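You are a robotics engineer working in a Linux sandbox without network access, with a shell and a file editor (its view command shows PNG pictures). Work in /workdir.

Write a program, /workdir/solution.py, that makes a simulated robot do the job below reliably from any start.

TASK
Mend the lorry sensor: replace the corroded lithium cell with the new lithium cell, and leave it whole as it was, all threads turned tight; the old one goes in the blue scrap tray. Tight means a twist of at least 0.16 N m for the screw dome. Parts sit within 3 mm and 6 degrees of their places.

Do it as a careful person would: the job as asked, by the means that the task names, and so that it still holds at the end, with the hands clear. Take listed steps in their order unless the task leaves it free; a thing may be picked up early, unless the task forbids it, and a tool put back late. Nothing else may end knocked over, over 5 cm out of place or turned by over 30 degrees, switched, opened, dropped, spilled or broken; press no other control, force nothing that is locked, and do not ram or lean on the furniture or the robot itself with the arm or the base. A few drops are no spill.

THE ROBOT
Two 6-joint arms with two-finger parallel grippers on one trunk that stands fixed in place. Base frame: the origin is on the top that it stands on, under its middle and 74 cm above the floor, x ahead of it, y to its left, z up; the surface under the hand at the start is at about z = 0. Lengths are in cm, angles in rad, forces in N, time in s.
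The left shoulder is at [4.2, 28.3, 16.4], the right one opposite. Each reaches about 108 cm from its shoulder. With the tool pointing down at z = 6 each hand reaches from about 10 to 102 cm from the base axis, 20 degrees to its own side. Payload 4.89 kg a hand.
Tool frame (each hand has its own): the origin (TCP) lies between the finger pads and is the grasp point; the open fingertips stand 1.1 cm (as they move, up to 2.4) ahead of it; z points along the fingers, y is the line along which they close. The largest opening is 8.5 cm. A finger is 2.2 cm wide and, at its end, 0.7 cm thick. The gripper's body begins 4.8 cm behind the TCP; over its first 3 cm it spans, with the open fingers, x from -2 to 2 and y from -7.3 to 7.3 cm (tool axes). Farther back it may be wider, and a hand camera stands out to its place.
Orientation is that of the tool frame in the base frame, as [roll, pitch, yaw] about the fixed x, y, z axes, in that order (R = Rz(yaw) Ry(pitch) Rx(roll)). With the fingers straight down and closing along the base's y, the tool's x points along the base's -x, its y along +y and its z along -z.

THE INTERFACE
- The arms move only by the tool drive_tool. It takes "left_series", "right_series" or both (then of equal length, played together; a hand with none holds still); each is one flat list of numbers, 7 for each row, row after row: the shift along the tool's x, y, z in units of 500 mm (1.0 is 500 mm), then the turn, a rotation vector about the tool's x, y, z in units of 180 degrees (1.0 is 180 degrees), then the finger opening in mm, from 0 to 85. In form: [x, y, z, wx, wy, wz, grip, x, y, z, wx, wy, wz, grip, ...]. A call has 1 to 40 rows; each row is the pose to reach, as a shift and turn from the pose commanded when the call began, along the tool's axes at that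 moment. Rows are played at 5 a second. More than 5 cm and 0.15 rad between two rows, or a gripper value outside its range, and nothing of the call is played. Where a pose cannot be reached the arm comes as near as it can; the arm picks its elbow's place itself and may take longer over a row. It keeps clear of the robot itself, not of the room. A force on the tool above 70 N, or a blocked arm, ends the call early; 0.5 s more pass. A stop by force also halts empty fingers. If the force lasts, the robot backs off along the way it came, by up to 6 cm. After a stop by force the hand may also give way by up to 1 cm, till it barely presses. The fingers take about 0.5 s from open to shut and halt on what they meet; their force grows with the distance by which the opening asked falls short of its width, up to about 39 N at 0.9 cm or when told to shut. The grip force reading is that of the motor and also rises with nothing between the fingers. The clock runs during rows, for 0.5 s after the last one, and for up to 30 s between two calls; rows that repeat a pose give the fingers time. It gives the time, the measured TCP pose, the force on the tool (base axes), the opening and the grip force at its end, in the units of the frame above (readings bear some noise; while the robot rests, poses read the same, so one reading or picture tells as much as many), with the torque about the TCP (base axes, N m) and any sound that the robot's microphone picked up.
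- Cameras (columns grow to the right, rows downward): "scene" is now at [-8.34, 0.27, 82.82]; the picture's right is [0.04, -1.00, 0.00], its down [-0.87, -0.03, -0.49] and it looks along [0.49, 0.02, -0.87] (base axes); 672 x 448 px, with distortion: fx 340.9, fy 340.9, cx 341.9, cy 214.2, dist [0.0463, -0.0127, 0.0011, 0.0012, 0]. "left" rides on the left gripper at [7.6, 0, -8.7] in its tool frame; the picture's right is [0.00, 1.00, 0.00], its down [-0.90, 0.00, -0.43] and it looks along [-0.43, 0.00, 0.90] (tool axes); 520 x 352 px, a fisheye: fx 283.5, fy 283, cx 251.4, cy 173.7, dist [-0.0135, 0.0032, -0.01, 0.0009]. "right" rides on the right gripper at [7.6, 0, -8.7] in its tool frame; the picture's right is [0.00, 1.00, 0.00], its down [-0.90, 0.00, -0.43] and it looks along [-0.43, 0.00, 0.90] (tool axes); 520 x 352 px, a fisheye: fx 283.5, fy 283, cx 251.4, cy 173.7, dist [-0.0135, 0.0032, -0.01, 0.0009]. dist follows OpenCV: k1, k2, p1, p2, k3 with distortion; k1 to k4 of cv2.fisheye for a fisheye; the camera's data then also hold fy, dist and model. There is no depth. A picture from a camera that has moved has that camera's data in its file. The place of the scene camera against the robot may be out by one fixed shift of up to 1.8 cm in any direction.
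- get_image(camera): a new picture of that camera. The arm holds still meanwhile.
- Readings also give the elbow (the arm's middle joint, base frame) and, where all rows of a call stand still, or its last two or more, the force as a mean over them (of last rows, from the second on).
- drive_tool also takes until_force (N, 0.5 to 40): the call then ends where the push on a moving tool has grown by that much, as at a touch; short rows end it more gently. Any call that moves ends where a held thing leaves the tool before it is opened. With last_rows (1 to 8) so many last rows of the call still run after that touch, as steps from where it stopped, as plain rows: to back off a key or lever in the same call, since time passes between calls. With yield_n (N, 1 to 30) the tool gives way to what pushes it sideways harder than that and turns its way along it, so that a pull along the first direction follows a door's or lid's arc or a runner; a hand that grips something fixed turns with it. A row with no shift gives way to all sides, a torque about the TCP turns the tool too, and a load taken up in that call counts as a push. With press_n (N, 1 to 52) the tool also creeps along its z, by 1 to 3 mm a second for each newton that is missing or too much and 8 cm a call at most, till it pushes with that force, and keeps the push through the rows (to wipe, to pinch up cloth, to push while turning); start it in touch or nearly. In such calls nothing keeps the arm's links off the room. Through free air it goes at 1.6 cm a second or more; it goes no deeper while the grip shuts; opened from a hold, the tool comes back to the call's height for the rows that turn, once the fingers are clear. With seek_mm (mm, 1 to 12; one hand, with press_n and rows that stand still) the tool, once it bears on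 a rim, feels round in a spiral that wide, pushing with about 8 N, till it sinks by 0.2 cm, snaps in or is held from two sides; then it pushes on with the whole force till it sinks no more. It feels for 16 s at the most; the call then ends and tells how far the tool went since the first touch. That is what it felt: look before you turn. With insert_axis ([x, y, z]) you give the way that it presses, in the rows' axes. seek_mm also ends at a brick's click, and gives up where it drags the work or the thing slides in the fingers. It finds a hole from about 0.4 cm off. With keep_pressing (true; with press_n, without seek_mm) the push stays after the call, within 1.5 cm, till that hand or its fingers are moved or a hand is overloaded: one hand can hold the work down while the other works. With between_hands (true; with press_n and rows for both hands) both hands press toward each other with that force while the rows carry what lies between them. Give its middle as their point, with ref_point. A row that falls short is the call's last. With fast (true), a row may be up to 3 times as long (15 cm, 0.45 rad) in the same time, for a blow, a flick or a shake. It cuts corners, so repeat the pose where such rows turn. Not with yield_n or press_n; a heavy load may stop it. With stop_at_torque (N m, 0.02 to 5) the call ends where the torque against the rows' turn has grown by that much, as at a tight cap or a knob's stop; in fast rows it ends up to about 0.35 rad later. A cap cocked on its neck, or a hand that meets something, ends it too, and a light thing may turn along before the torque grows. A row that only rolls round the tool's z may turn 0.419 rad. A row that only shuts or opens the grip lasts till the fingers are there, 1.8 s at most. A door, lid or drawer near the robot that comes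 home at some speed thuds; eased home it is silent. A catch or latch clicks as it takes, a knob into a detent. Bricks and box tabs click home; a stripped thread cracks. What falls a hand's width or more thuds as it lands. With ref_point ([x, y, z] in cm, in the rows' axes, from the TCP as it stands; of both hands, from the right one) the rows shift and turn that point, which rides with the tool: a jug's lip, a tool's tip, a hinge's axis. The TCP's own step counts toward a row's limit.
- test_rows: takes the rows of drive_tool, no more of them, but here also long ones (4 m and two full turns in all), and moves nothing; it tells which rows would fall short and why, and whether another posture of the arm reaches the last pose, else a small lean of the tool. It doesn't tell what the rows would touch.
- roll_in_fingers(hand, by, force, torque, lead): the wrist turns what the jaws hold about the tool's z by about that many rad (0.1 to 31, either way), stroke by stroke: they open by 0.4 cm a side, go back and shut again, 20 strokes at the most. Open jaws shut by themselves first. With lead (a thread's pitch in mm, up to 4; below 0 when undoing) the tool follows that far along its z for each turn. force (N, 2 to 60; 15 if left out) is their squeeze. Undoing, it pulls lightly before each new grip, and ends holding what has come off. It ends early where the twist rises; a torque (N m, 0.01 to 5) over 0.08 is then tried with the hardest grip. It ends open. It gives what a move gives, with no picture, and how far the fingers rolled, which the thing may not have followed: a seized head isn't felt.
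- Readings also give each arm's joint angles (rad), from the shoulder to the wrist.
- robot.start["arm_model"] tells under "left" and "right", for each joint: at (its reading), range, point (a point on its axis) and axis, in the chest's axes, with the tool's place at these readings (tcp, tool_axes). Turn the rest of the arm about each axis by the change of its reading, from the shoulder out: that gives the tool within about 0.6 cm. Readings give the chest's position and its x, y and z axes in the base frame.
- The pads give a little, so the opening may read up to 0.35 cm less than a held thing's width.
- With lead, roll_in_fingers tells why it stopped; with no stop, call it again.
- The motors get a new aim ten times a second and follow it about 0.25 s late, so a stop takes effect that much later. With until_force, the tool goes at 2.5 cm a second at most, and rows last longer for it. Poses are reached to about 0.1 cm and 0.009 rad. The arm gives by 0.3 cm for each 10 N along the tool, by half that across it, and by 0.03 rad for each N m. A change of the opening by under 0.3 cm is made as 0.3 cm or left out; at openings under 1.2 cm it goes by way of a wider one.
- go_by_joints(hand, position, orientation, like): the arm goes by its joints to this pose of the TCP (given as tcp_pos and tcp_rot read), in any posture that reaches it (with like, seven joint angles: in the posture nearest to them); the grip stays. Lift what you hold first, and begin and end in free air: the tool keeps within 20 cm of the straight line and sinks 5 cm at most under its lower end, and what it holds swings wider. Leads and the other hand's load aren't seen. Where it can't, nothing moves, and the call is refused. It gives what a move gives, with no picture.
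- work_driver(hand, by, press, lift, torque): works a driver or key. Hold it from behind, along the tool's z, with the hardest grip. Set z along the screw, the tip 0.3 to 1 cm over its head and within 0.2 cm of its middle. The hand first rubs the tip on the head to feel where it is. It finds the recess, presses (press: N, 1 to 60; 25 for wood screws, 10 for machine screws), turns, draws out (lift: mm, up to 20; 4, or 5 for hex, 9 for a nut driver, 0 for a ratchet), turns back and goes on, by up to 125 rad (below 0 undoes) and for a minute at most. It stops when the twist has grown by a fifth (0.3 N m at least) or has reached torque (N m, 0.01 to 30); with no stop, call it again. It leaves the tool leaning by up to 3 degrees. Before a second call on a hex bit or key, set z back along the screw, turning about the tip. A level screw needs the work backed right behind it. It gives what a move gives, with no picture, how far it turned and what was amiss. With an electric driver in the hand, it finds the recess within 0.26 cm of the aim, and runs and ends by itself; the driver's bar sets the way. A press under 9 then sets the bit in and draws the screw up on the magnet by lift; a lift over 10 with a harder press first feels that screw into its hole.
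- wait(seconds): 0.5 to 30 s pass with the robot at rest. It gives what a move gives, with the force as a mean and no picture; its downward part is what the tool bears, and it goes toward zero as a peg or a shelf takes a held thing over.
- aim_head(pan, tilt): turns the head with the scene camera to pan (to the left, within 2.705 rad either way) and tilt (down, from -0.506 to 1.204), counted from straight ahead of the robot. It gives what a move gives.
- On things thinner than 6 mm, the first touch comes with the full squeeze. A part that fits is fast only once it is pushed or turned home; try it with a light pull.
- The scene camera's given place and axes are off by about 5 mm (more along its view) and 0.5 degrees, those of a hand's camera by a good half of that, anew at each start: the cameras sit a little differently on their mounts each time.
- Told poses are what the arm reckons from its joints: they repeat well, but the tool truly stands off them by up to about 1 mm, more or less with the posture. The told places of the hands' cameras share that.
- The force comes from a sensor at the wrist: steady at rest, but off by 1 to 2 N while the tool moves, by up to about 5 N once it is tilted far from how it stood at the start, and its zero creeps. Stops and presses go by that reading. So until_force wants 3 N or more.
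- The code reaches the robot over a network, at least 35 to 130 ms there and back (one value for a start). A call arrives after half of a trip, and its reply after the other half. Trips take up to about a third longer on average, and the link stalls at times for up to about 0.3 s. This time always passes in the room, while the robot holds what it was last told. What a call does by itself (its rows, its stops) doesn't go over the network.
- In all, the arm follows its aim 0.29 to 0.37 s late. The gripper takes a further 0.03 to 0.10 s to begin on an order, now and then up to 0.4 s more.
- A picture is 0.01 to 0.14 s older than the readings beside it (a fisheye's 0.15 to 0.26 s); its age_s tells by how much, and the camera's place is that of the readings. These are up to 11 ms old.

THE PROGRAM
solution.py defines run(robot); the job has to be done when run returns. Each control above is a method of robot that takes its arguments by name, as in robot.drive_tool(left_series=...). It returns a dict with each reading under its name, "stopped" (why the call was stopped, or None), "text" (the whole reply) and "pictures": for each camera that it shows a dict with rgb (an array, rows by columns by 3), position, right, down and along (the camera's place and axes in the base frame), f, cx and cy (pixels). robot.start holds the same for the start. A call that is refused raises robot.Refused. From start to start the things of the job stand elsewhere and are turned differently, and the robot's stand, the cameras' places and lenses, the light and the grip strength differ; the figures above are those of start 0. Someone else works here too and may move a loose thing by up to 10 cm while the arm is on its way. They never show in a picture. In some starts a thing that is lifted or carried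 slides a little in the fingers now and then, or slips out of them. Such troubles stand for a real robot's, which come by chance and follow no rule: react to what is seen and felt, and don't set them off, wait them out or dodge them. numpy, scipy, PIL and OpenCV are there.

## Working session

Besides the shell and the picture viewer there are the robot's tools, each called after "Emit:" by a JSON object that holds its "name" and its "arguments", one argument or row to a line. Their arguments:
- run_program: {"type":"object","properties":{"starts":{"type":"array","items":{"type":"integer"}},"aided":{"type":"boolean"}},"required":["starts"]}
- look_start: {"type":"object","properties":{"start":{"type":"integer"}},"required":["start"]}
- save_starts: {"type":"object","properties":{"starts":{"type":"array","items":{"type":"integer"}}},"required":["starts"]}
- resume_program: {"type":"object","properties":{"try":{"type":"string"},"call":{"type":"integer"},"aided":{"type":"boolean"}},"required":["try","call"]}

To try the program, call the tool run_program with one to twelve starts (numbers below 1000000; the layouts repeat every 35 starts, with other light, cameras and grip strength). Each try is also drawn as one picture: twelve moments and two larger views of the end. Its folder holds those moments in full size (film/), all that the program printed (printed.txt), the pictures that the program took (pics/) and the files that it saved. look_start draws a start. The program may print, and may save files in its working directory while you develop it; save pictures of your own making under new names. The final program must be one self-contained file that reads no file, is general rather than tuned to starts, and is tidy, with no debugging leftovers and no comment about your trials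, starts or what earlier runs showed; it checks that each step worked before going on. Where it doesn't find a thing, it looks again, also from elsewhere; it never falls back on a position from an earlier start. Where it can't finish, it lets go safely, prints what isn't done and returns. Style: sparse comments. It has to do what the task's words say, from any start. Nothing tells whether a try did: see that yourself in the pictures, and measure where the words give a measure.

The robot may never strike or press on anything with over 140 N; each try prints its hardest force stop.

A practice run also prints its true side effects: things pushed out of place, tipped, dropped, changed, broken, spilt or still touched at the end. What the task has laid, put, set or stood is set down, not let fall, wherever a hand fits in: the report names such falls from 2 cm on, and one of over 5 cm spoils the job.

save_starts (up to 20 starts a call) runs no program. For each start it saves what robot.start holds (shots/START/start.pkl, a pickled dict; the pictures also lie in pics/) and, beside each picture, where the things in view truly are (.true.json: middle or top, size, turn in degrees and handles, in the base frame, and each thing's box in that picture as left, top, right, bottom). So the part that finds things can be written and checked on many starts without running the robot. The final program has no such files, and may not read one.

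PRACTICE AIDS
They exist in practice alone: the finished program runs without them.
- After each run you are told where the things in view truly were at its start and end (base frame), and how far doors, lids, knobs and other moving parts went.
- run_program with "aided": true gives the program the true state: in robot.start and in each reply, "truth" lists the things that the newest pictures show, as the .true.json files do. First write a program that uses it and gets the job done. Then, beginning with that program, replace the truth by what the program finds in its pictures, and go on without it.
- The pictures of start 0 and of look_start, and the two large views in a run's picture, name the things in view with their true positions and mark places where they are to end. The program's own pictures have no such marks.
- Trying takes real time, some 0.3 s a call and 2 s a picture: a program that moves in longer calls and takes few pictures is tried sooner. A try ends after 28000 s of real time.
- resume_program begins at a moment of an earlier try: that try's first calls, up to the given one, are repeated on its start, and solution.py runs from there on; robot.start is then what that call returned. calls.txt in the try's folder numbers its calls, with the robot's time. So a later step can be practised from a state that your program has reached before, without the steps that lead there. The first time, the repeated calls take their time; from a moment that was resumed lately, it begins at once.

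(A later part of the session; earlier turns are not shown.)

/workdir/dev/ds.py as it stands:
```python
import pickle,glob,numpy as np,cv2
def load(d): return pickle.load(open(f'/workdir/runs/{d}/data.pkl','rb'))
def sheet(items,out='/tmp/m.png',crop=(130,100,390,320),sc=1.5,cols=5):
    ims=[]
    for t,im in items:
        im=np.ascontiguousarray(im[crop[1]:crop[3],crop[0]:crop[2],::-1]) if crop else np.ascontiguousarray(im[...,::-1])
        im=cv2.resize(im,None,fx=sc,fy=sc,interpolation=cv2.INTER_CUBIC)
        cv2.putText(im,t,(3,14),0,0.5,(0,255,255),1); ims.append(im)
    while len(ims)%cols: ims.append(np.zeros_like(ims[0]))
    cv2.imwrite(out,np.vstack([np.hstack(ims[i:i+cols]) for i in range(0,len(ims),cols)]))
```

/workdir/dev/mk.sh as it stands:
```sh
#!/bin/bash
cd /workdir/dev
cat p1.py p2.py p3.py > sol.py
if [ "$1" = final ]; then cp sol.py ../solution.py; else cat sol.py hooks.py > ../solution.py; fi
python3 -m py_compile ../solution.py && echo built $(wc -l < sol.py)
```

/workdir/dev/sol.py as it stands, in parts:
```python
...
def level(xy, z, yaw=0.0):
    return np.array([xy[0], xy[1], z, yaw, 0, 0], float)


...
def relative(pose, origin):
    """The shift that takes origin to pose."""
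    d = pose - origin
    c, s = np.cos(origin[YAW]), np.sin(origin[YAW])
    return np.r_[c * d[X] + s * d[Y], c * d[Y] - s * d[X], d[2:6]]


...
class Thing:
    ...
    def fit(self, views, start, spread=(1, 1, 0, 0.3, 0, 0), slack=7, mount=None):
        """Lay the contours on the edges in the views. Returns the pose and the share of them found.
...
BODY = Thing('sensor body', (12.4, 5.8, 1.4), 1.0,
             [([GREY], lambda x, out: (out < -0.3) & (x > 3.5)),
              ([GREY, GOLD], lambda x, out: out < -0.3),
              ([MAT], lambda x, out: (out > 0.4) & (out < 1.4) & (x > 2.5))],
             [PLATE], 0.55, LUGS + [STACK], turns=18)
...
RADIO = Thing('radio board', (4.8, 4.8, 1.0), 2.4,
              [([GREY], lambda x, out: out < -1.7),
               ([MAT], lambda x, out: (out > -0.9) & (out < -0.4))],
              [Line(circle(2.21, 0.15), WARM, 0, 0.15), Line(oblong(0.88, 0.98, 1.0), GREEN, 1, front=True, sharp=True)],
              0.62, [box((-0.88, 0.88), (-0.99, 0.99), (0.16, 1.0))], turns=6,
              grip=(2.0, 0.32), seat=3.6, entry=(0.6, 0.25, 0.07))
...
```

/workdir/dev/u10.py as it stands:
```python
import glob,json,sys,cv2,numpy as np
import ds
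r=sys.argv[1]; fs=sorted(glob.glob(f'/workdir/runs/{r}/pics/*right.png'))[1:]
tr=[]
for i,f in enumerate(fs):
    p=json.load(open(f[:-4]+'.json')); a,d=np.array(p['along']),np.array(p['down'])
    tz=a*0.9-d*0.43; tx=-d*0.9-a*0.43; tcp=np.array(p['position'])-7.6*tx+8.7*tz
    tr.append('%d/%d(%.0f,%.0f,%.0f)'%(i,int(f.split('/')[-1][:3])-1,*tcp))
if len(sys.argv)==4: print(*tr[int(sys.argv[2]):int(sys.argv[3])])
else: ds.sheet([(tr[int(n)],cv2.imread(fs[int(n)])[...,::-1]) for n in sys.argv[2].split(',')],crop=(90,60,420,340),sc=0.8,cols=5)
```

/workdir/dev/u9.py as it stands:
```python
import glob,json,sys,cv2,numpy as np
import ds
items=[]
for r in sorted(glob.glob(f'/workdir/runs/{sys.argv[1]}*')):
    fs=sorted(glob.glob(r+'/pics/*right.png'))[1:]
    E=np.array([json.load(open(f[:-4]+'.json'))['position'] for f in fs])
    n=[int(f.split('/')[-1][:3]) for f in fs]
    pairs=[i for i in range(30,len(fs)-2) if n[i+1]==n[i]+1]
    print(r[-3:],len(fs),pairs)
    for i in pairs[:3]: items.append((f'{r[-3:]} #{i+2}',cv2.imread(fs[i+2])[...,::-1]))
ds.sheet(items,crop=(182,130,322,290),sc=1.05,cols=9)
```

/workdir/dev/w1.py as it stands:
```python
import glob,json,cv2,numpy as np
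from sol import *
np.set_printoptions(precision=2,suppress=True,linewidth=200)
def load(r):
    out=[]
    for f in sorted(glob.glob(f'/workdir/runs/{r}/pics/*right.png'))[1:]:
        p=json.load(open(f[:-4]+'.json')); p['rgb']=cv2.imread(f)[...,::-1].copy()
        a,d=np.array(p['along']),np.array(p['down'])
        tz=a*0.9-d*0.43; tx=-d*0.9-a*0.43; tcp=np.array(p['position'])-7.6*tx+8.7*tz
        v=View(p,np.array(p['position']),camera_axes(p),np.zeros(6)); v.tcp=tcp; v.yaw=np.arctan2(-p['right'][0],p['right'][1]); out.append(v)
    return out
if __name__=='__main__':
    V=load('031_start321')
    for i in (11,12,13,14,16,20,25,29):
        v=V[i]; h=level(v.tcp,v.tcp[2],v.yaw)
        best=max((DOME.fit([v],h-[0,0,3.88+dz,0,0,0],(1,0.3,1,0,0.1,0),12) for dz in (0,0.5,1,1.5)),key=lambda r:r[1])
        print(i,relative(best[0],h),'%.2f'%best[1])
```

```bash
cd /workdir/runs && awk '$1>=250 && $1<=385' 043_start333/log.txt | cut -c1-190 | grep -v shares | head -110
```

```text
 251.5       #160 {'until_force': 5} [32.64, 11.32, 5.71] y0.89 F [0.2, 0.1, 1.9] M 0.0 op 2.44 stopped in row 6 (right hand): TOUCH's line,  
 251.5    > release
 254.3  > put_in new cell
 254.3   > locate new cell
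 255.4     = spot view42 sensor body [32.7  11.35  1.1   0.89] 12 -> [32.72 11.35  1.1   0.88]
 255.4    = find sensor body -> view42
 255.4      fit new cell [view42] [32.72 11.35  3.1   0.88] -> [32.67 11.32  3.1   0.88] 0.92
 255.4  > put_in cell clamp
 255.4   > locate cell clamp
 257.4     = spot view43 cell clamp [32.91 -2.57  1.1   0.89] 12 -> [32.92 -2.53  1.1   0.89]
 257.4    = find cell clamp -> view43
 259.0      fit cell clamp [view43,view44] [32.92 -2.53  1.1   0.89] -> [32.93 -2.52  0.99  0.89] 0.88
 259.0      fit cell clamp [view43,view44] [32.92 -2.53  1.1   0.89] -> [32.95 -2.51  0.98  0.89] 0.90
 259.0      fit cell clamp [view43,view44] [32.93 -2.52  1.1   0.89] -> [32.91 -2.57  1.1   0.89] 0.87
 259.0   > pick cell clamp [32.91 -2.57  1.1   0.89]
 263.8        #170 {'until_force': 6} [32.85, -2.65, 4.08] y0.89 F [0.2, 0.4, 0.3] M -0.01 op 2.76  
 265.3        #171 {'until_force': 6} [32.84, -2.63, 3.7] y0.89 F [0.7, 0.9, 0.4] M 0.0 op 2.76  
 268.1        #173  [32.94, -2.54, 3.68] y0.89 F [0.4, -0.5, -0.1] M -0.01 op 0.0  
 268.1     !! TROUBLE the fingers did not close on the cell clamp [32.94 -2.54  3.68  0.89] 
 268.1    > clear_way cell clamp
 268.1     > recover
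 272.6     > locate screw dome
 276.3       = spot view45 screw dome [38.87  4.89  1.1   2.64] 12 -> [38.88  4.9   1.1   2.64]
 276.3      = find screw dome -> view45
 277.8        fit screw dome [view45,view46] [38.88  4.9   1.1   2.64] -> [38.82  4.93  0.98  2.64] 0.94
 277.8        fit screw dome [view45,view46] [38.88  4.9   1.1   2.64] -> [38.85  4.89  0.92  2.64] 0.95
 277.8        fit screw dome [view45,view46] [38.82  4.93  1.1   2.64] -> [38.86  4.88  1.1   2.64] 0.95
 277.8  > recover
 277.8  > put_in cell clamp
 277.8   > locate cell clamp
 281.7     = spot view47 cell clamp [32.91 -2.57  1.1   0.89] 12 -> [26.94 -5.97  1.1   0.9 ]
 283.3     = spot view48 cell clamp [26.94 -5.97  1.1   0.9 ] 12 -> [26.88 -6.    1.1   0.9 ]
 283.3    = find cell clamp -> view48
 285.0      fit cell clamp [view48,view49] [26.88 -6.    1.1   0.9 ] -> [26.95 -5.93  0.94  0.9 ] 0.86
 285.0      fit cell clamp [view48,view49] [26.88 -6.    1.1   0.9 ] -> [26.97 -5.93  0.9   0.9 ] 0.87
 285.0      fit cell clamp [view48,view49] [26.95 -5.93  1.1   0.9 ] -> [26.94 -5.94  1.1   0.9 ] 0.80
 285.0   > pick cell clamp [26.94 -5.94  1.1   0.9 ]
 289.8        #188 {'until_force': 6} [26.87, -6.06, 4.13] y0.90 F [0.3, -0.1, 0.6] M -0.01 op 2.0  
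 291.5        #189 {'until_force': 6} [26.88, -5.96, 3.7] y0.89 F [0.3, 0.9, 0.5] M -0.01 op 2.0  
 294.3        #191  [26.97, -5.98, 3.68] y0.89 F [0.5, 0.5, 0.3] M 0.0 op 1.4  
 294.3    = grip cell clamp [26.94 -5.94  1.1   0.9 ] 0.90 0.15 -> None
 294.3      fit cell clamp [view50] [26.98 -5.97  1.1   0.9 ] -> [26.92 -6.03  1.1   0.89] 0.75
 296.2       #193  [26.95, -5.97, 4.34] y0.90 F [0.7, 0.5, 0.3] M -0.02 op 1.4  
 298.1       #194  [26.96, -5.94, 8.72] y0.90 F [-0.4, -0.3, -0.2] M -0.02 op 1.4  
 298.1   > insert
 301.0        #195  [32.64, 11.28, 8.62] y0.89 F [-0.6, 0.3, 0.5] M -0.01 op 1.4  
 301.0     = spot view51 sensor body [32.72 11.35  1.1   0.88] 12 -> [32.71 11.34  1.1   0.89]
 301.0    = find sensor body -> view51
 301.0       fit cell clamp [view52] [32.59 11.23  6.04  0.88] -> [32.59 11.23  6.04  0.88] 0.76
 301.0    = slid view52 -> 0.00
 302.6       #198  [32.64, 11.27, 8.43] y0.89 F [0.1, 0.5, 0.6] M -0.01 op 1.4  
 303.7       #199  [32.78, 11.36, 8.08] y0.89 F [-0.7, 0.8, 0.1] M -0.01 op 1.4  
 304.8       #200  [32.68, 11.35, 8.1] y0.89 F [-0.8, 0.2, 0.6] M 0.0 op 1.4  
 309.0       #201 {'until_force': 5} [32.7, 11.35, 6.42] y0.89 F [-0.4, 0.0, 2.4] M -0.01 op 1.4 stopped in row 18 (right hand): TOUCH's line, 
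 309.0    > release
 311.8  > put_in cell clamp
 311.8   > locate cell clamp
 312.8     = spot view53 sensor body [32.71 11.34  1.1   0.89] 12 -> [32.67 11.33  1.1   0.89]
 312.8    = find sensor body -> view53
 312.8      fit cell clamp [view53] [32.67 11.33  3.9   0.89] -> [32.64 11.31  3.9   0.89] 0.69
 312.8  > put_in radio board
 312.8   > locate radio board
 314.8     = spot view54 radio board [25.49  1.43  1.1   0.89] 12 -> [25.48  1.45  1.1   0.89]
 314.8    = find radio board -> view54
 316.8      fit radio board [view54,view55] [25.48  1.45  1.1   0.89] -> [25.49  1.46  1.08  0.88] 0.97
 316.8      fit radio board [view54,view55] [25.48  1.45  1.1   0.89] -> [25.5   1.46  1.08  0.88] 0.96
 316.8      fit radio board [view54,view55] [25.49  1.46  1.1   0.88] -> [25.49  1.45  1.1   0.88] 0.95
 316.8   > pick radio board [25.49  1.45  1.1   0.88]
 321.4        #211 {'until_force': 6} [25.4, 1.33, 4.16] y0.89 F [-0.7, 0.5, 0.4] M -0.01 op 3.35  
 322.9        #212 {'until_force': 6} [25.44, 1.47, 3.8] y0.88 F [-0.6, 0.4, 0.6] M -0.01 op 3.35  
 325.9        #214  [25.53, 1.42, 3.79] y0.89 F [-0.5, 0.0, -0.1] M -0.01 op 2.0  
 325.9    = grip radio board [25.49  1.45  1.1   0.88] 0.88 0.32 -> None
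 325.9      fit radio board [view56] [25.53  1.42  1.1   0.88] -> [25.51  1.4   1.1   0.88] 0.99
 327.8       #216  [25.55, 1.42, 4.5] y0.89 F [0.3, 0.5, -1.0] M -0.02 op 2.0  
 329.6       #217  [25.52, 1.4, 8.77] y0.89 F [0.1, 0.8, -0.1] M -0.03 op 2.0  
 329.6   > insert
 332.1        #218  [32.61, 11.24, 8.7] y0.89 F [-0.2, 0.3, 0.1] M -0.02 op 0.0 stopped in row 8 (right hand): the held thing left the tool; the comma 
 332.1     !! TROUBLE stopped in row 8 (right hand): the held thing left the tool; the commanded pose is now the measured one [32.61 11.24  8.7   0.88] 
 332.1  > recover
 333.4      #219  [32.61, 11.23, 8.7] y0.89 F [0.0, 0.4, 0.4] M -0.01 op 0.0  
 334.4      #220  [32.61, 11.23, 10.54] y0.89 F [-0.2, 0.8, -1.2] M -0.02 op 0.0  
 335.9  > put_in radio board
 335.9   > locate radio board
 337.1     = spot view57 sensor body [32.67 11.33  1.1   0.89] 12 -> [32.67 11.33  1.1   0.89]
 337.1    = find sensor body -> view57
 337.1      fit radio board [view57] [32.67 11.33  4.7   0.89] -> [32.67 11.32  4.7   0.9 ] 0.94
 337.1  > put_in screw dome
 337.1   > locate screw dome
 341.0     = spot view58 screw dome [38.86  4.88  1.1   2.62] 12 -> [38.9   4.87  1.1   2.62]
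 341.0    = find screw dome -> view58
 342.5      fit screw dome [view58,view59] [38.9   4.87  1.1   2.62] -> [38.81  4.97  0.93  2.62] 0.91
 342.5      fit screw dome [view58,view59] [38.9   4.87  1.1   2.62] -> [38.85  4.89  0.93  2.62] 0.96
 342.5      fit screw dome [view58,view59] [38.81  4.97  1.1   2.62] -> [38.85  4.86  1.1   2.62] 0.96
 342.5   > pick screw dome [38.85  4.86  1.1   2.63]
 346.7        #229 {'until_force': 6} [38.85, 4.87, 5.4] y2.63 F [0.2, 0.1, 1.0] M -0.01 op 7.2  
 348.2        #230 {'until_force': 6} [38.87, 4.88, 4.97] y2.63 F [0.7, 0.3, 1.0] M -0.01 op 7.2  
 351.1        #232  [38.86, 4.86, 5.01] y2.63 F [0.4, -0.1, 0.4] M -0.01 op 5.8  
 351.1    = grip screw dome [38.85  4.86  1.1   2.63] 2.63 2.00 -> None
 351.1      fit screw dome [view60] [38.85  4.86  1.1   2.63] -> [38.85  4.86  1.1   2.63] 1.00
 352.9       #234  [38.83, 4.85, 5.71] y2.63 F [0.6, 0.9, -0.5] M -0.02 op 5.8  
 355.2       #235  [38.82, 4.85, 11.69] y2.63 F [0.3, -0.3, -1.0] M -0.02 op 5.8  
 355.2   > insert
 358.9        #236  [32.67, 11.31, 11.72] y0.89 F [-0.2, 0.6, 0.1] M -0.02 op 5.8  
 358.9     = spot view61 sensor body [32.67 11.33  1.1   0.89] 12 -> [32.69 11.35  1.1   0.89]
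 358.9    = find sensor body -> view61
 358.9       fit screw dome [view62] [32.67 11.32  7.81  0.89] -> [32.67 11.33  7.81  0.89] 0.84
 358.9    = slid view62 -> 0.01
 360.4       #239  [32.69, 11.32, 10.13] y0.88 F [0.4, 0.2, 0.4] M -0.01 op 5.8  
 361.5       #240  [32.71, 11.42, 9.89] y0.89 F [-0.1, 0.5, 0.4] M -0.02 op 5.8  
 362.6       #241  [32.7, 11.31, 9.81] y0.89 F [0.5, 0.8, -0.1] M -0.02 op 5.8  
```

```bash
cd /workdir/dev && ./mk.sh final && md5sum ../solution.py
```

```text
built 1029
1f2483ad9d496f74160c4586c4ff1b74  ../solution.py
```

Emit:
{"name": "run_program", "arguments": {
  "starts": [337,338,339,340,341,342,343,344,345,346,347,348]
}}

```text
start 337: the program ran to its end; ended at 449 s after 281 calls; force stops 0; side effects: none; picture: runs/044_start337/film.png
truly, at the start (base frame, cm): lorry sensor body middle [21.8, 8.2, 3.2], turned -80.0 degrees; new lithium cell middle [37.9, -6.6, 2.3], turned -89.0 degrees; screw dome middle [21.8, 8.2, 4.4], turned -80.0 degrees; blue scrap tray top [30.1, -17.8, 1.5], turned -89.0 degrees; lorry sensor leaflet middle [59.8, 9.0, 13.3], turned -90.0 degrees; scrap tray middle [30.1, -17.8, 2.3], turned -89.0 degrees; green parts board middle [31.6, 8.2, 1.0], turned -89.0 degrees
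truly, at the end (base frame, cm): lorry sensor body middle [21.4, 8.3, 3.2], turned -78.0 degrees; new lithium cell middle [21.4, 8.4, 3.5], turned -76.0 degrees; screw dome middle [21.4, 8.3, 4.4], turned -78.0 degrees; corroded lithium cell middle [30.1, -17.9, 1.9], turned -80.0 degrees; blue scrap tray top [30.1, -17.8, 1.5], turned -89.0 degrees; scrap tray middle [30.1, -17.8, 2.3], turned -89.0 degrees; green parts board middle [31.6, 8.3, 1.0], turned -89.0 degrees; lorry sensor leaflet middle [59.8, 9.0, 13.3], turned -90.0 degrees
The sensor is mended, its dome tightened to 0.45 N m; the corroded cell is in the tray.

start 338: the program ran to its end; ended at 455 s after 295 calls; force stops 0; side effects: none; picture: runs/044_start338/film.png
truly, at the start (base frame, cm): lorry sensor body middle [34.0, 8.2, 3.2], turned -81.0 degrees; new lithium cell middle [38.3, -2.6, 2.3], turned -91.0 degrees; screw dome middle [34.0, 8.2, 4.4], turned -81.0 degrees; blue scrap tray top [30.2, -13.5, 1.5], turned -91.0 degrees; lorry sensor leaflet middle [59.8, 14.0, 13.3], turned -90.0 degrees; green parts board middle [32.5, 12.5, 1.0], turned -91.0 degrees; scrap tray middle [30.2, -13.5, 2.3], turned -91.0 degrees
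truly, at the end (base frame, cm): lorry sensor body middle [34.2, 8.4, 3.2], turned -81.0 degrees; new lithium cell middle [34.2, 8.4, 3.5], turned -82.0 degrees; screw dome middle [34.2, 8.4, 4.4], turned -79.0 degrees; corroded lithium cell middle [30.2, -13.3, 1.9], turned -80.0 degrees; blue scrap tray top [30.2, -13.5, 1.5], turned -91.0 degrees; scrap tray middle [30.2, -13.5, 2.3], turned -91.0 degrees; green parts board middle [32.5, 12.5, 1.0], turned -91.0 degrees; lorry sensor leaflet middle [59.8, 14.0, 13.3], turned -90.0 degrees
The sensor is mended, its dome tightened to 0.44 N m; the corroded cell is in the tray.

start 339: the program ran to its end; ended at 458 s after 284 calls; force stops 0; side effects: none; picture: runs/044_start339/film.png
truly, at the start (base frame, cm): lorry sensor body middle [32.4, 15.0, 3.2], turned -65.0 degrees; new lithium cell middle [37.3, -5.4, 2.3], turned -91.0 degrees; screw dome middle [32.4, 15.0, 4.4], turned -65.0 degrees; blue scrap tray top [29.1, -16.3, 1.5], turned -91.0 degrees; lorry sensor leaflet middle [60.3, 11.9, 13.3], turned -90.0 degrees; scrap tray middle [29.1, -16.3, 2.3], turned -91.0 degrees; green parts board middle [31.5, 9.6, 1.0], turned -91.0 degrees
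truly, at the end (base frame, cm): lorry sensor body middle [32.4, 15.1, 3.2], turned -64.0 degrees; new lithium cell middle [32.4, 15.1, 3.5], turned -64.0 degrees; screw dome middle [32.4, 15.1, 4.4], turned -65.0 degrees; corroded lithium cell middle [29.3, -16.5, 1.9], turned -65.0 degrees; blue scrap tray top [29.1, -16.3, 1.5], turned -91.0 degrees; scrap tray middle [29.1, -16.3, 2.3], turned -91.0 degrees; green parts board middle [31.5, 9.6, 1.0], turned -91.0 degrees; lorry sensor leaflet middle [60.3, 11.9, 13.3], turned -90.0 degrees
The sensor is mended, its dome tightened to 0.48 N m; the corroded cell is in the tray.

start 340: the program ran to its end; ended at 446 s after 290 calls; force stops 0; side effects: none; picture: runs/044_start340/film.png
truly, at the start (base frame, cm): lorry sensor body middle [29.8, 17.0, 3.2], turned -137.0 degrees; new lithium cell middle [39.0, -6.0, 2.3], turned -90.0 degrees; screw dome middle [29.8, 17.0, 4.4], turned -137.0 degrees; blue scrap tray top [31.0, -17.0, 1.5], turned -90.0 degrees; lorry sensor leaflet middle [59.8, 9.0, 13.3], turned -90.0 degrees; green parts board middle [33.0, 9.0, 1.0], turned -90.0 degrees; scrap tray middle [31.0, -17.0, 2.3], turned -90.0 degrees
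truly, at the end (base frame, cm): lorry sensor body middle [30.0, 17.2, 3.2], turned -135.0 degrees; new lithium cell middle [30.0, 17.2, 3.5], turned -130.0 degrees; screw dome middle [30.0, 17.2, 4.4], turned -133.0 degrees; corroded lithium cell middle [31.1, -17.0, 1.9], turned -137.0 degrees; blue scrap tray top [31.0, -17.0, 1.5], turned -90.0 degrees; scrap tray middle [31.0, -17.0, 2.3], turned -90.0 degrees; green parts board middle [33.0, 9.0, 1.0], turned -90.0 degrees; lorry sensor leaflet middle [59.8, 9.0, 13.3], turned -90.0 degrees
The sensor is mended, its dome tightened to 0.62 N m; the corroded cell is in the tray.

start 341: the program ran to its end; ended at 467 s after 275 calls; force stops 0; side effects: none; picture: runs/044_start341/film.png
truly, at the start (base frame, cm): lorry sensor body middle [36.8, 20.7, 3.2], turned -127.0 degrees; new lithium cell middle [39.0, -1.0, 2.3], turned -90.0 degrees; screw dome middle [36.8, 20.7, 4.4], turned -127.0 degrees; blue scrap tray top [31.0, -12.0, 1.5], turned -90.0 degrees; lorry sensor leaflet middle [59.8, 14.0, 13.3], turned -90.0 degrees; scrap tray middle [31.0, -12.0, 2.3], turned -90.0 degrees; green parts board middle [33.0, 14.0, 1.0], turned -90.0 degrees
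truly, at the end (base frame, cm): lorry sensor body middle [36.7, 20.7, 3.2], turned -124.0 degrees; new lithium cell middle [36.7, 20.7, 3.5], turned -123.0 degrees; screw dome middle [36.7, 20.7, 4.4], turned -124.0 degrees; corroded lithium cell middle [31.2, -12.0, 1.9], turned -126.0 degrees; blue scrap tray top [31.0, -12.0, 1.5], turned -90.0 degrees; scrap tray middle [31.0, -12.0, 2.3], turned -90.0 degrees; green parts board middle [33.0, 14.0, 1.0], turned -90.0 degrees; lorry sensor leaflet middle [59.8, 14.0, 13.3], turned -90.0 degrees
The sensor is mended, its dome tightened to 0.55 N m; the corroded cell is in the tray.

start 342: the program ran to its end; ended at 437 s after 284 calls; force stops 0; side effects: none; picture: runs/044_start342/film.png
truly, at the start (base frame, cm): lorry sensor body middle [42.5, 14.1, 3.2], turned -60.0 degrees; new lithium cell middle [39.0, -1.0, 2.3], turned -90.0 degrees; screw dome middle [42.5, 14.1, 4.4], turned -60.0 degrees; blue scrap tray top [29.3, -2.2, 1.5], turned -153.0 degrees; lorry sensor leaflet middle [59.8, 14.0, 13.3], turned -90.0 degrees; scrap tray middle [29.3, -2.2, 2.3], turned -153.0 degrees
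truly, at the end (base frame, cm): lorry sensor body middle [42.4, 14.2, 3.2], turned -57.0 degrees; new lithium cell middle [42.4, 14.2, 3.5], turned 0.0 degrees; screw dome middle [42.4, 14.2, 4.4], turned -57.0 degrees; corroded lithium cell middle [29.3, -2.3, 1.9], turned -66.0 degrees; blue scrap tray top [29.3, -2.2, 1.5], turned -153.0 degrees; scrap tray middle [29.3, -2.2, 2.3], turned -153.0 degrees; green parts board middle [33.0, 14.0, 1.0], turned -90.0 degrees; lorry sensor leaflet middle [59.8, 14.0, 13.3], turned -90.0 degrees
The sensor is mended, its dome tightened to 0.43 N m; the corroded cell is in the tray.

start 343: the program ran to its end; ended at 467 s after 286 calls; force stops 0; side effects: none; picture: runs/044_start343/film.png
truly, at the start (base frame, cm): lorry sensor body middle [29.5, 19.5, 3.2], turned -53.0 degrees; new lithium cell middle [39.0, -1.0, 2.3], turned -90.0 degrees; screw dome middle [29.5, 19.5, 4.4], turned -53.0 degrees; blue scrap tray top [31.0, -12.0, 1.5], turned -90.0 degrees; lorry sensor leaflet middle [60.2, 12.2, 13.3], turned -90.0 degrees; scrap tray middle [31.0, -12.0, 2.3], turned -90.0 degrees; green parts board middle [33.0, 14.0, 1.0], turned -90.0 degrees
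truly, at the end (base frame, cm): lorry sensor body middle [29.3, 19.9, 3.2], turned -51.0 degrees; new lithium cell middle [29.3, 19.9, 3.5], turned -50.0 degrees; screw dome middle [29.3, 19.9, 4.4], turned -50.0 degrees; corroded lithium cell middle [30.9, -12.1, 1.9], turned -52.0 degrees; blue scrap tray top [31.0, -12.0, 1.5], turned -90.0 degrees; scrap tray middle [31.0, -12.0, 2.3], turned -90.0 degrees; green parts board middle [33.0, 14.0, 1.0], turned -90.0 degrees; lorry sensor leaflet middle [60.2, 12.2, 13.3], turned -90.0 degrees
The sensor is mended, its dome tightened to 0.45 N m; the corroded cell is in the tray.

start 344: the program ran to its end; ended at 432 s after 279 calls; force stops 0; side effects: none; picture: runs/044_start344/film.png
truly, at the start (base frame, cm): lorry sensor body middle [29.6, -0.6, 3.2], turned -143.0 degrees; new lithium cell middle [37.8, -9.3, 2.3], turned -90.0 degrees; screw dome middle [29.6, -0.6, 4.4], turned -143.0 degrees; blue scrap tray top [29.8, -20.3, 1.5], turned -90.0 degrees; lorry sensor leaflet middle [59.8, 9.0, 13.3], turned -90.0 degrees; scrap tray middle [29.8, -20.3, 2.3], turned -90.0 degrees; green parts board middle [31.7, 5.7, 1.0], turned -90.0 degrees
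truly, at the end (base frame, cm): lorry sensor body middle [29.4, -0.3, 3.2], turned -140.0 degrees; new lithium cell middle [29.4, -0.3, 3.5], turned -139.0 degrees; screw dome middle [29.4, -0.3, 4.4], turned -139.0 degrees; corroded lithium cell middle [29.9, -20.4, 1.9], turned -143.0 degrees; blue scrap tray top [29.8, -20.3, 1.5], turned -90.0 degrees; scrap tray middle [29.8, -20.3, 2.3], turned -90.0 degrees; green parts board middle [31.7, 5.7, 1.0], turned -90.0 degrees; lorry sensor leaflet middle [59.8, 9.0, 13.3], turned -90.0 degrees
The sensor is mended, its dome tightened to 0.52 N m; the corroded cell is in the tray.

start 345: the program ran to its end; ended at 479 s after 300 calls; force stops 0; side effects: none; picture: runs/044_start345/film.png
truly, at the start (base frame, cm): lorry sensor body middle [27.9, -2.9, 3.2], turned -127.0 degrees; new lithium cell middle [38.4, -5.1, 2.3], turned -90.0 degrees; screw dome middle [27.9, -2.9, 4.4], turned -127.0 degrees; blue scrap tray top [30.4, -16.1, 1.5], turned -90.0 degrees; lorry sensor leaflet middle [59.8, 9.0, 13.3], turned -90.0 degrees; scrap tray middle [30.4, -16.1, 2.3], turned -90.0 degrees; green parts board middle [32.4, 9.9, 1.0], turned -90.0 degrees
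truly, at the end (base frame, cm): lorry sensor body middle [27.9, -2.7, 3.2], turned -126.0 degrees; new lithium cell middle [27.9, -2.7, 3.5], turned -126.0 degrees; screw dome middle [27.9, -2.7, 4.4], turned -124.0 degrees; corroded lithium cell middle [30.4, -16.1, 1.9], turned -126.0 degrees; blue scrap tray top [30.4, -16.1, 1.5], turned -90.0 degrees; scrap tray middle [30.4, -16.1, 2.3], turned -90.0 degrees; green parts board middle [32.4, 9.9, 1.0], turned -90.0 degrees; lorry sensor leaflet middle [59.8, 9.0, 13.3], turned -90.0 degrees
The sensor is mended, its dome tightened to 0.43 N m; the corroded cell is in the tray.

start 346: the program ran to its end; ended at 597 s after 409 calls; force stops 0; side effects: none; picture: runs/044_start346/film.png
truly, at the start (base frame, cm): lorry sensor body middle [29.2, 12.4, 3.2], turned -55.0 degrees; new lithium cell middle [39.0, -6.0, 2.3], turned -90.0 degrees; screw dome middle [29.2, 12.4, 4.4], turned -55.0 degrees; blue scrap tray top [31.0, -17.0, 1.5], turned -90.0 degrees; lorry sensor leaflet middle [59.9, 6.5, 13.3], turned -90.0 degrees; scrap tray middle [31.0, -17.0, 2.3], turned -90.0 degrees; green parts board middle [33.0, 9.0, 1.0], turned -90.0 degrees
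truly, at the end (base frame, cm): lorry sensor body middle [29.3, 12.9, 3.2], turned -51.0 degrees; new lithium cell middle [29.3, 12.9, 3.5], turned -51.0 degrees; screw dome middle [29.3, 12.9, 4.4], turned -52.0 degrees; corroded lithium cell middle [31.1, -17.1, 1.9], turned -54.0 degrees; blue scrap tray top [31.0, -17.0, 1.5], turned -90.0 degrees; scrap tray middle [31.0, -17.0, 2.3], turned -90.0 degrees; green parts board middle [33.0, 9.0, 1.0], turned -90.0 degrees; lorry sensor leaflet middle [59.9, 6.5, 13.3], turned -90.0 degrees
The sensor is mended, its dome tightened to 0.50 N m; the corroded cell is in the tray.

start 347: the program ran to its end; ended at 513 s after 294 calls; force stops 0; side effects: none; picture: runs/044_start347/film.png
truly, at the start (base frame, cm): lorry sensor body middle [33.2, 14.6, 3.2], turned -34.0 degrees; new lithium cell middle [39.0, -6.0, 2.3], turned -90.0 degrees; screw dome middle [33.2, 14.6, 4.4], turned -34.0 degrees; blue scrap tray top [29.4, -4.8, 1.5], turned 117.0 degrees; lorry sensor leaflet middle [60.2, 7.9, 13.3], turned -90.0 degrees; scrap tray middle [29.4, -4.8, 2.3], turned 117.0 degrees; green parts board middle [33.0, 9.0, 1.0], turned -90.0 degrees
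truly, at the end (base frame, cm): lorry sensor body middle [33.2, 15.1, 3.2], turned -32.0 degrees; new lithium cell middle [33.2, 15.1, 3.5], turned 26.0 degrees; screw dome middle [33.2, 15.1, 4.4], turned -31.0 degrees; corroded lithium cell middle [29.5, -4.9, 1.9], turned -33.0 degrees; blue scrap tray top [29.4, -4.8, 1.5], turned 117.0 degrees; scrap tray middle [29.4, -4.8, 2.3], turned 117.0 degrees; green parts board middle [33.0, 9.0, 1.0], turned -90.0 degrees; lorry sensor leaflet middle [60.2, 7.9, 13.3], turned -90.0 degrees
The sensor is mended, its dome tightened to 0.50 N m; the corroded cell is in the tray.

start 348: the program ran to its end; ended at 431 s after 277 calls; force stops 0; side effects: none; picture: runs/044_start348/film.png
truly, at the start (base frame, cm): lorry sensor body middle [39.0, 8.8, 3.2], turned -110.0 degrees; new lithium cell middle [38.4, -1.6, 2.3], turned -90.0 degrees; screw dome middle [39.0, 8.8, 4.4], turned -110.0 degrees; blue scrap tray top [30.3, -12.5, 1.5], turned -90.0 degrees; lorry sensor leaflet middle [59.9, 7.7, 13.3], turned -90.0 degrees; green parts board middle [32.5, 13.4, 1.0], turned -90.0 degrees; scrap tray middle [30.3, -12.5, 2.3], turned -90.0 degrees
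truly, at the end (base frame, cm): lorry sensor body middle [39.1, 8.9, 3.2], turned -106.0 degrees; new lithium cell middle [39.1, 8.9, 3.5], turned -107.0 degrees; screw dome middle [39.1, 8.9, 4.4], turned -107.0 degrees; corroded lithium cell middle [30.3, -12.6, 1.9], turned -109.0 degrees; blue scrap tray top [30.3, -12.5, 1.5], turned -90.0 degrees; scrap tray middle [30.3, -12.5, 2.3], turned -90.0 degrees; green parts board middle [32.5, 13.4, 1.0], turned -90.0 degrees; lorry sensor leaflet middle [59.9, 7.7, 13.3], turned -90.0 degrees
The sensor is mended, its dome tightened to 0.43 N m; the corroded cell is in the tray.
```

```bash
cd /workdir/dev && python3 u9.py 044 && python3 u10.py 044_start346 8 100
```

```text
337 67 [39, 45, 51, 57]
338 67 [39, 45, 51, 57]
339 67 [39, 45, 51, 57]
340 67 [38, 44, 51, 57]
341 67 [39, 45, 51, 57]
342 67 [39, 45, 51, 57]
343 67 [39, 45, 51, 57]
344 66 [38, 44, 50, 56]
345 72 [38, 44, 56, 62]
346 79 [39, 45, 51, 57, 63, 69]
347 68 [40, 46, 52, 58]
348 67 [39, 45, 51, 57]
8/29(29,12,9) 9/48(29,12,9) 10/67(29,12,9) 11/74(29,12,7) 12/76(29,12,7) 13/80(38,16,12) 14/88(38,16,9) 15/91(42,12,10) 16/93(29,12,9) 17/100(29,12,7) 18/102(29,12,8) 19/106(29,0,9) 20/114(29,0,9) 21/116(34,4,9) 22/118(29,12,9) 23/125(29,12,6) 24/127(29,12,7) 25/131(37,3,9) 26/139(37,3,9) 27/141(33,-0,9) 28/143(29,12,9) 29/150(29,12,6) 30/152(29,12,6) 31/155(31,-17,9) 32/163(31,-17,9) 33/165(31,-11,9) 34/168(31,-17,9) 35/170(39,-7,9) 36/172(39,-6,9) 37/174(33,-6,9) 38/181(39,-6,5) 39/185(29,12,8) 40/186(29,12,8) 41/195(29,12,9) 42/197(37,3,9) 43/199(33,-0,9) 44/206(37,3,4) 45/210(29,12,9) 46/211(29,12,9) 47/220(29,12,9) 48/222(29,0,9) 49/224(34,4,9) 50/231(29,0,4) 51/235(29,12,9) 52/236(29,12,9) 53/283(28,0,9) 54/291(28,0,9) 55/293(33,4,9) 56/299(28,0,4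) 57/303(29,12,9) 58/304(29,12,9) 59/351(28,0,9) 60/358(28,0,9) 61/361(33,4,9) 62/367(28,0,4) 63/371(29,12,9) 64/372(29,12,9) 65/381(29,12,9) 66/383(38,16,10) 67/385(42,12,9) 68/391(38,16,5) 69/395(29,12,12) 70/396(29,12,12) 71/407(29,12,9) 72/409(29,12,9) 73/423(29,12,9) 74/445(29,13,9) 75/448(29,13,9) 76/450(31,-17,9) 77/452(31,-11,9) 78/454(31,-17,9)
```

View /tmp/m.png

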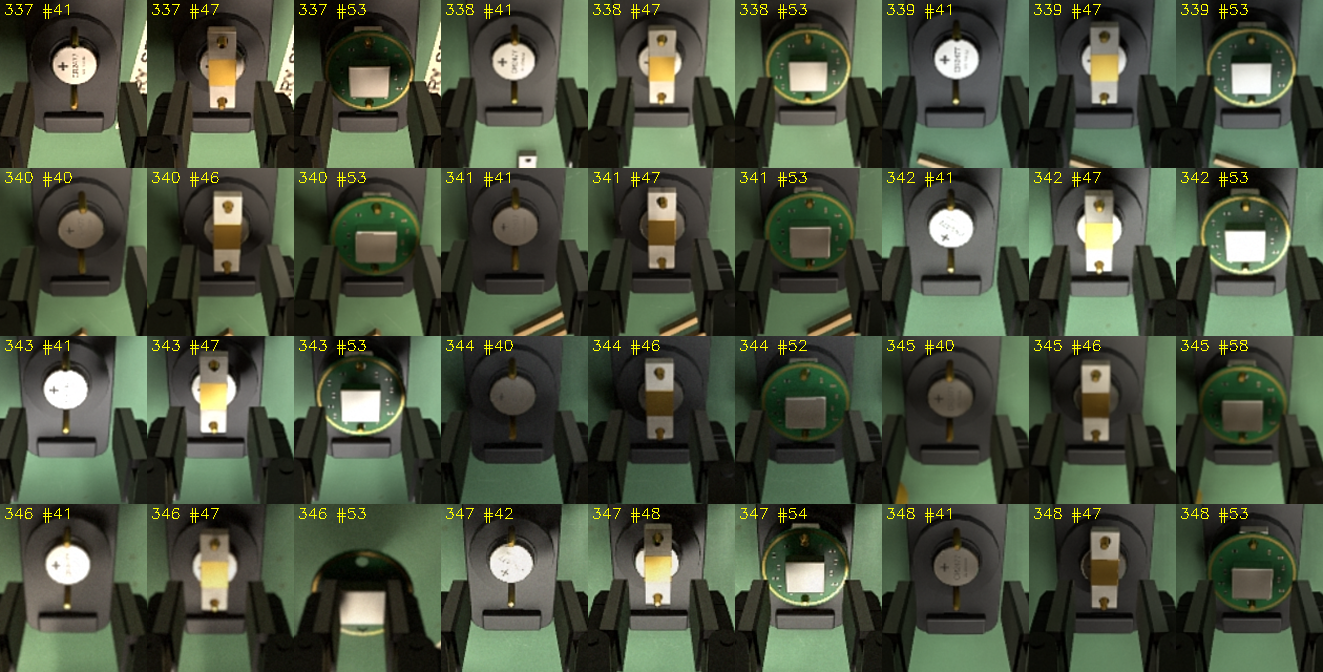

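```bash
cd /workdir/dev && python3 u10.py 044_start346 "16,47,48,50,51,52,54,56,57,58,60,62,63,64,65" && ./mk.sh
```

```text
built 1029
```

View /tmp/m.png

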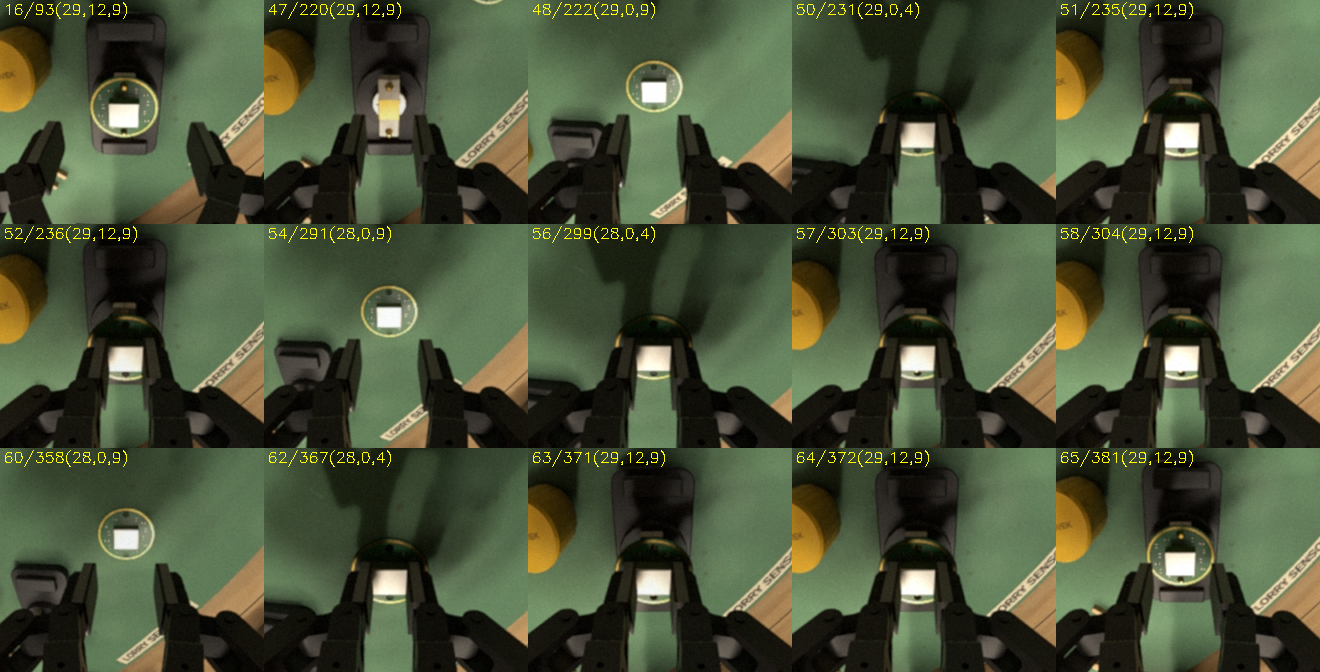

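Emit:
{"name": "run_program", "arguments": {
  "starts": [346],
  "aided": true
}}

```text
start 346: the program ran to its end; ended at 436 s after 281 calls; force stops 0; side effects: none; picture: runs/045_start346/film.png
truly, at the start (base frame, cm): lorry sensor body middle [29.2, 12.4, 3.2], turned -55.0 degrees; new lithium cell middle [39.0, -6.0, 2.3], turned -90.0 degrees; screw dome middle [29.2, 12.4, 4.4], turned -55.0 degrees; blue scrap tray top [31.0, -17.0, 1.5], turned -90.0 degrees; lorry sensor leaflet middle [59.9, 6.5, 13.3], turned -90.0 degrees; scrap tray middle [31.0, -17.0, 2.3], turned -90.0 degrees; green parts board middle [33.0, 9.0, 1.0], turned -90.0 degrees
truly, at the end (base frame, cm): lorry sensor body middle [29.2, 12.7, 3.2], turned -52.0 degrees; new lithium cell middle [29.1, 12.7, 3.5], turned -51.0 degrees; screw dome middle [29.2, 12.7, 4.4], turned -52.0 degrees; corroded lithium cell middle [31.0, -17.1, 1.9], turned -54.0 degrees; blue scrap tray top [31.0, -17.0, 1.5], turned -90.0 degrees; scrap tray middle [31.0, -17.0, 2.3], turned -90.0 degrees; green parts board middle [33.0, 9.0, 1.0], turned -90.0 degrees; lorry sensor leaflet middle [59.9, 6.5, 13.3], turned -90.0 degrees
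The sensor is mended, its dome tightened to 0.43 N m; the corroded cell is in the tray.
t=436 pics 67
```

```bash
cd /workdir/runs && python3 - <<'E'
L=[l.split() for l in open('044_start346/calls.txt')]
t=[0]+[float(l[1]) for l in L]
for a,b in ((205,262),(268,322),(330,350)):
    print(' '.join('%s%s:%.1f'%('P' if l[3]=='get_image' else '',l[0],t[i+1]-t[i]) for i,l in enumerate(L) if a<=i+1<=b)); print()
E
grep -A22 "pick radio" 045_start346/log.txt | tail -24 | cut -c1-170; cd ../dev; python3 - <<'E'
from w1 import *
V=load('044_start346')
for i in (16,47,51,57,63,65):
    v=V[i]; b=BODY.fit([v],level((29.2,12.4),1.1,2.19),slack=12); print(i,'tcp',v.tcp,'%.3f'%v.yaw,'body',b[0][:4],'%.2f'%b[1])
for i in (50,52,56,58,62,64):
    v=V[i]; h=level(v.tcp,v.tcp[2],v.yaw)
    p,s=RADIO.fit([v],h-[0,0,2.69,0,0,0],(1,1,0,0.3,0,0),7); print(i,relative(p,h),'%.2f'%s)
E
```

```text
205:1.0 206:1.1 207:1.5 208:1.3 209:1.0 210:1.1 211:1.1 212:1.7 213:1.2 214:1.1 215:1.0 216:1.1 217:1.7 218:1.2 219:1.1 220:1.0 221:1.1 222:1.6 223:1.2 224:1.1 225:1.0 226:1.1 227:1.7 228:1.3 229:1.0 230:1.1 231:1.1 232:1.6 233:1.3 234:1.0 235:1.1 236:1.1 237:1.6 238:1.3 239:1.1 240:1.0 241:1.1 242:1.3 243:1.2 244:1.3 245:1.0 246:2.1 P247:0.1 248:1.0 249:2.3 250:3.3 251:1.5 252:1.4 253:1.1 P254:0.1 255:1.8 P256:0.0 257:1.4 258:3.1 259:1.5 260:1.0 261:1.7 P262:0.0

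268:1.1 269:1.1 270:1.0 271:1.4 272:1.3 273:1.1 274:1.0 275:1.1 276:1.5 277:1.3 278:1.0 279:1.1 280:1.1 281:1.5 282:1.3 283:1.1 284:1.0 285:1.1 286:1.6 287:1.2 288:1.1 289:1.0 290:1.1 291:1.6 292:1.3 293:1.0 294:1.1 295:1.1 296:1.5 297:1.2 298:1.1 299:1.1 300:1.0 301:1.6 302:1.3 303:1.0 304:1.1 305:1.1 306:1.5 307:1.3 308:1.2 309:1.1 310:2.1 P311:0.0 312:1.1 313:2.3 314:3.1 315:1.4 316:1.5 317:1.1 P318:0.0 319:1.8 P320:0.0 321:1.5 322:3.0

P330:0.0 P331:0.2 332:1.1 333:1.1 334:1.2 335:2.9 336:1.4 337:1.3 338:1.1 P339:0.0 340:3.2 P341:0.1 342:1.4 P343:0.0 344:1.4 345:2.6 346:1.5 347:1.1 348:1.6 P349:0.1 350:1.7

--
 283.2   > pick radio board [27.95  0.41  1.1   2.21]
 287.7        #194 {'until_force': 6} [27.87, 0.26, 4.21] y2.21 F [0.1, 0.1, -0.1] M -0.01 op 3.34  
 289.2        #195 {'until_force': 6} [27.9, 0.37, 3.82] y2.21 F [-0.3, -0.3, -0.1] M -0.02 op 3.34  
 291.9        #197  [27.98, 0.48, 3.81] y2.21 F [-0.4, 0.1, 0.1] M -0.03 op 2.01  
 291.9    = grip radio board [27.95  0.41  1.1   2.21] 2.21 0.32 -> None
 291.9      fit radio board [view50] [28.    0.45  1.1   2.21] -> [27.97  0.47  1.1   2.21] 1.00
 293.7       #199  [28.04, 0.47, 4.53] y2.21 F [-0.1, 0.2, -0.4] M -0.02 op 2.01  
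 295.5       #200  [28.0, 0.41, 8.85] y2.21 F [-0.2, 0.0, -0.6] M -0.02 op 2.01  
 295.5   > insert
 297.6        #201  [28.98, 12.37, 8.79] y2.21 F [-0.4, -0.1, -0.3] M -0.01 op 2.01  
 297.6     = spot view51 sensor body [29.12 12.44  1.1   2.21] 12 -> [29.13 12.55  1.1   2.2 ]
 297.6         shares 0.64 0.87
 297.6    = find sensor body -> view51
 297.6       fit radio board [view52] [28.97 12.36  6.08  2.21] -> [28.95 12.36  6.08  2.21] 0.88
 297.6    = slid view52 -> 0.02
 299.0       #204  [29.11, 12.47, 8.56] y2.20 F [0.1, 0.2, -0.6] M -0.01 op 2.01  
 300.0       #205  [29.09, 12.57, 8.34] y2.21 F [-0.3, 0.2, -0.1] M -0.03 op 2.01  
 301.1       #206  [29.12, 12.56, 8.14] y2.20 F [-0.1, 0.1, 0.0] M -0.03 op 2.01  
 303.8       #207 {'until_force': 5} [29.13, 12.57, 7.32] y2.19 F [-0.1, 0.1, 1.6] M -0.03 op 2.01 stopped in row 11 (right hand): TOUCH's line, 
 303.8    > release
 306.5  > put_in radio board
 306.5   > locate radio board
 307.6     = spot view53 sensor body [29.13 12.55  1.1   2.2 ] 12 -> [29.09 12.56  1.1   2.2 ]
16 tcp [29.12 12.36  9.4 ] 2.227 body [29.28 12.73  1.1   2.21] 0.87
47 tcp [29.18 12.32  9.39] 2.205 body [29.3  12.66  1.1   2.2 ] 0.62
51 tcp [29.14 12.31  8.62] 2.205 body [29.57 12.33  1.1   2.2 ] 0.49
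57 tcp [29.39 11.98  8.66] 2.196 body [29.28 12.75  1.1   2.2 ] 0.62
63 tcp [29.39 12.09  8.67] 2.196 body [29.3  12.71  1.1   2.2 ] 0.57
65 tcp [29.21 12.39  9.46] 2.204 body [29.29 12.75  1.1   2.2 ] 0.67
50 [ 0.16 -0.23 -2.69 -0.    0.    0.  ] 0.77
52 [ 0.16 -0.23 -2.69  0.    0.    0.  ] 0.63
56 [ 0.11 -0.22 -2.69  0.    0.    0.  ] 0.76
58 [ 0.11 -0.22 -2.69 -0.01  0.    0.  ] 0.69
62 [ 0.11 -0.22 -2.69  0.01  0.    0.  ] 0.72
64 [ 0.11 -0.22 -2.69 -0.01  0.    0.  ] 0.64
```

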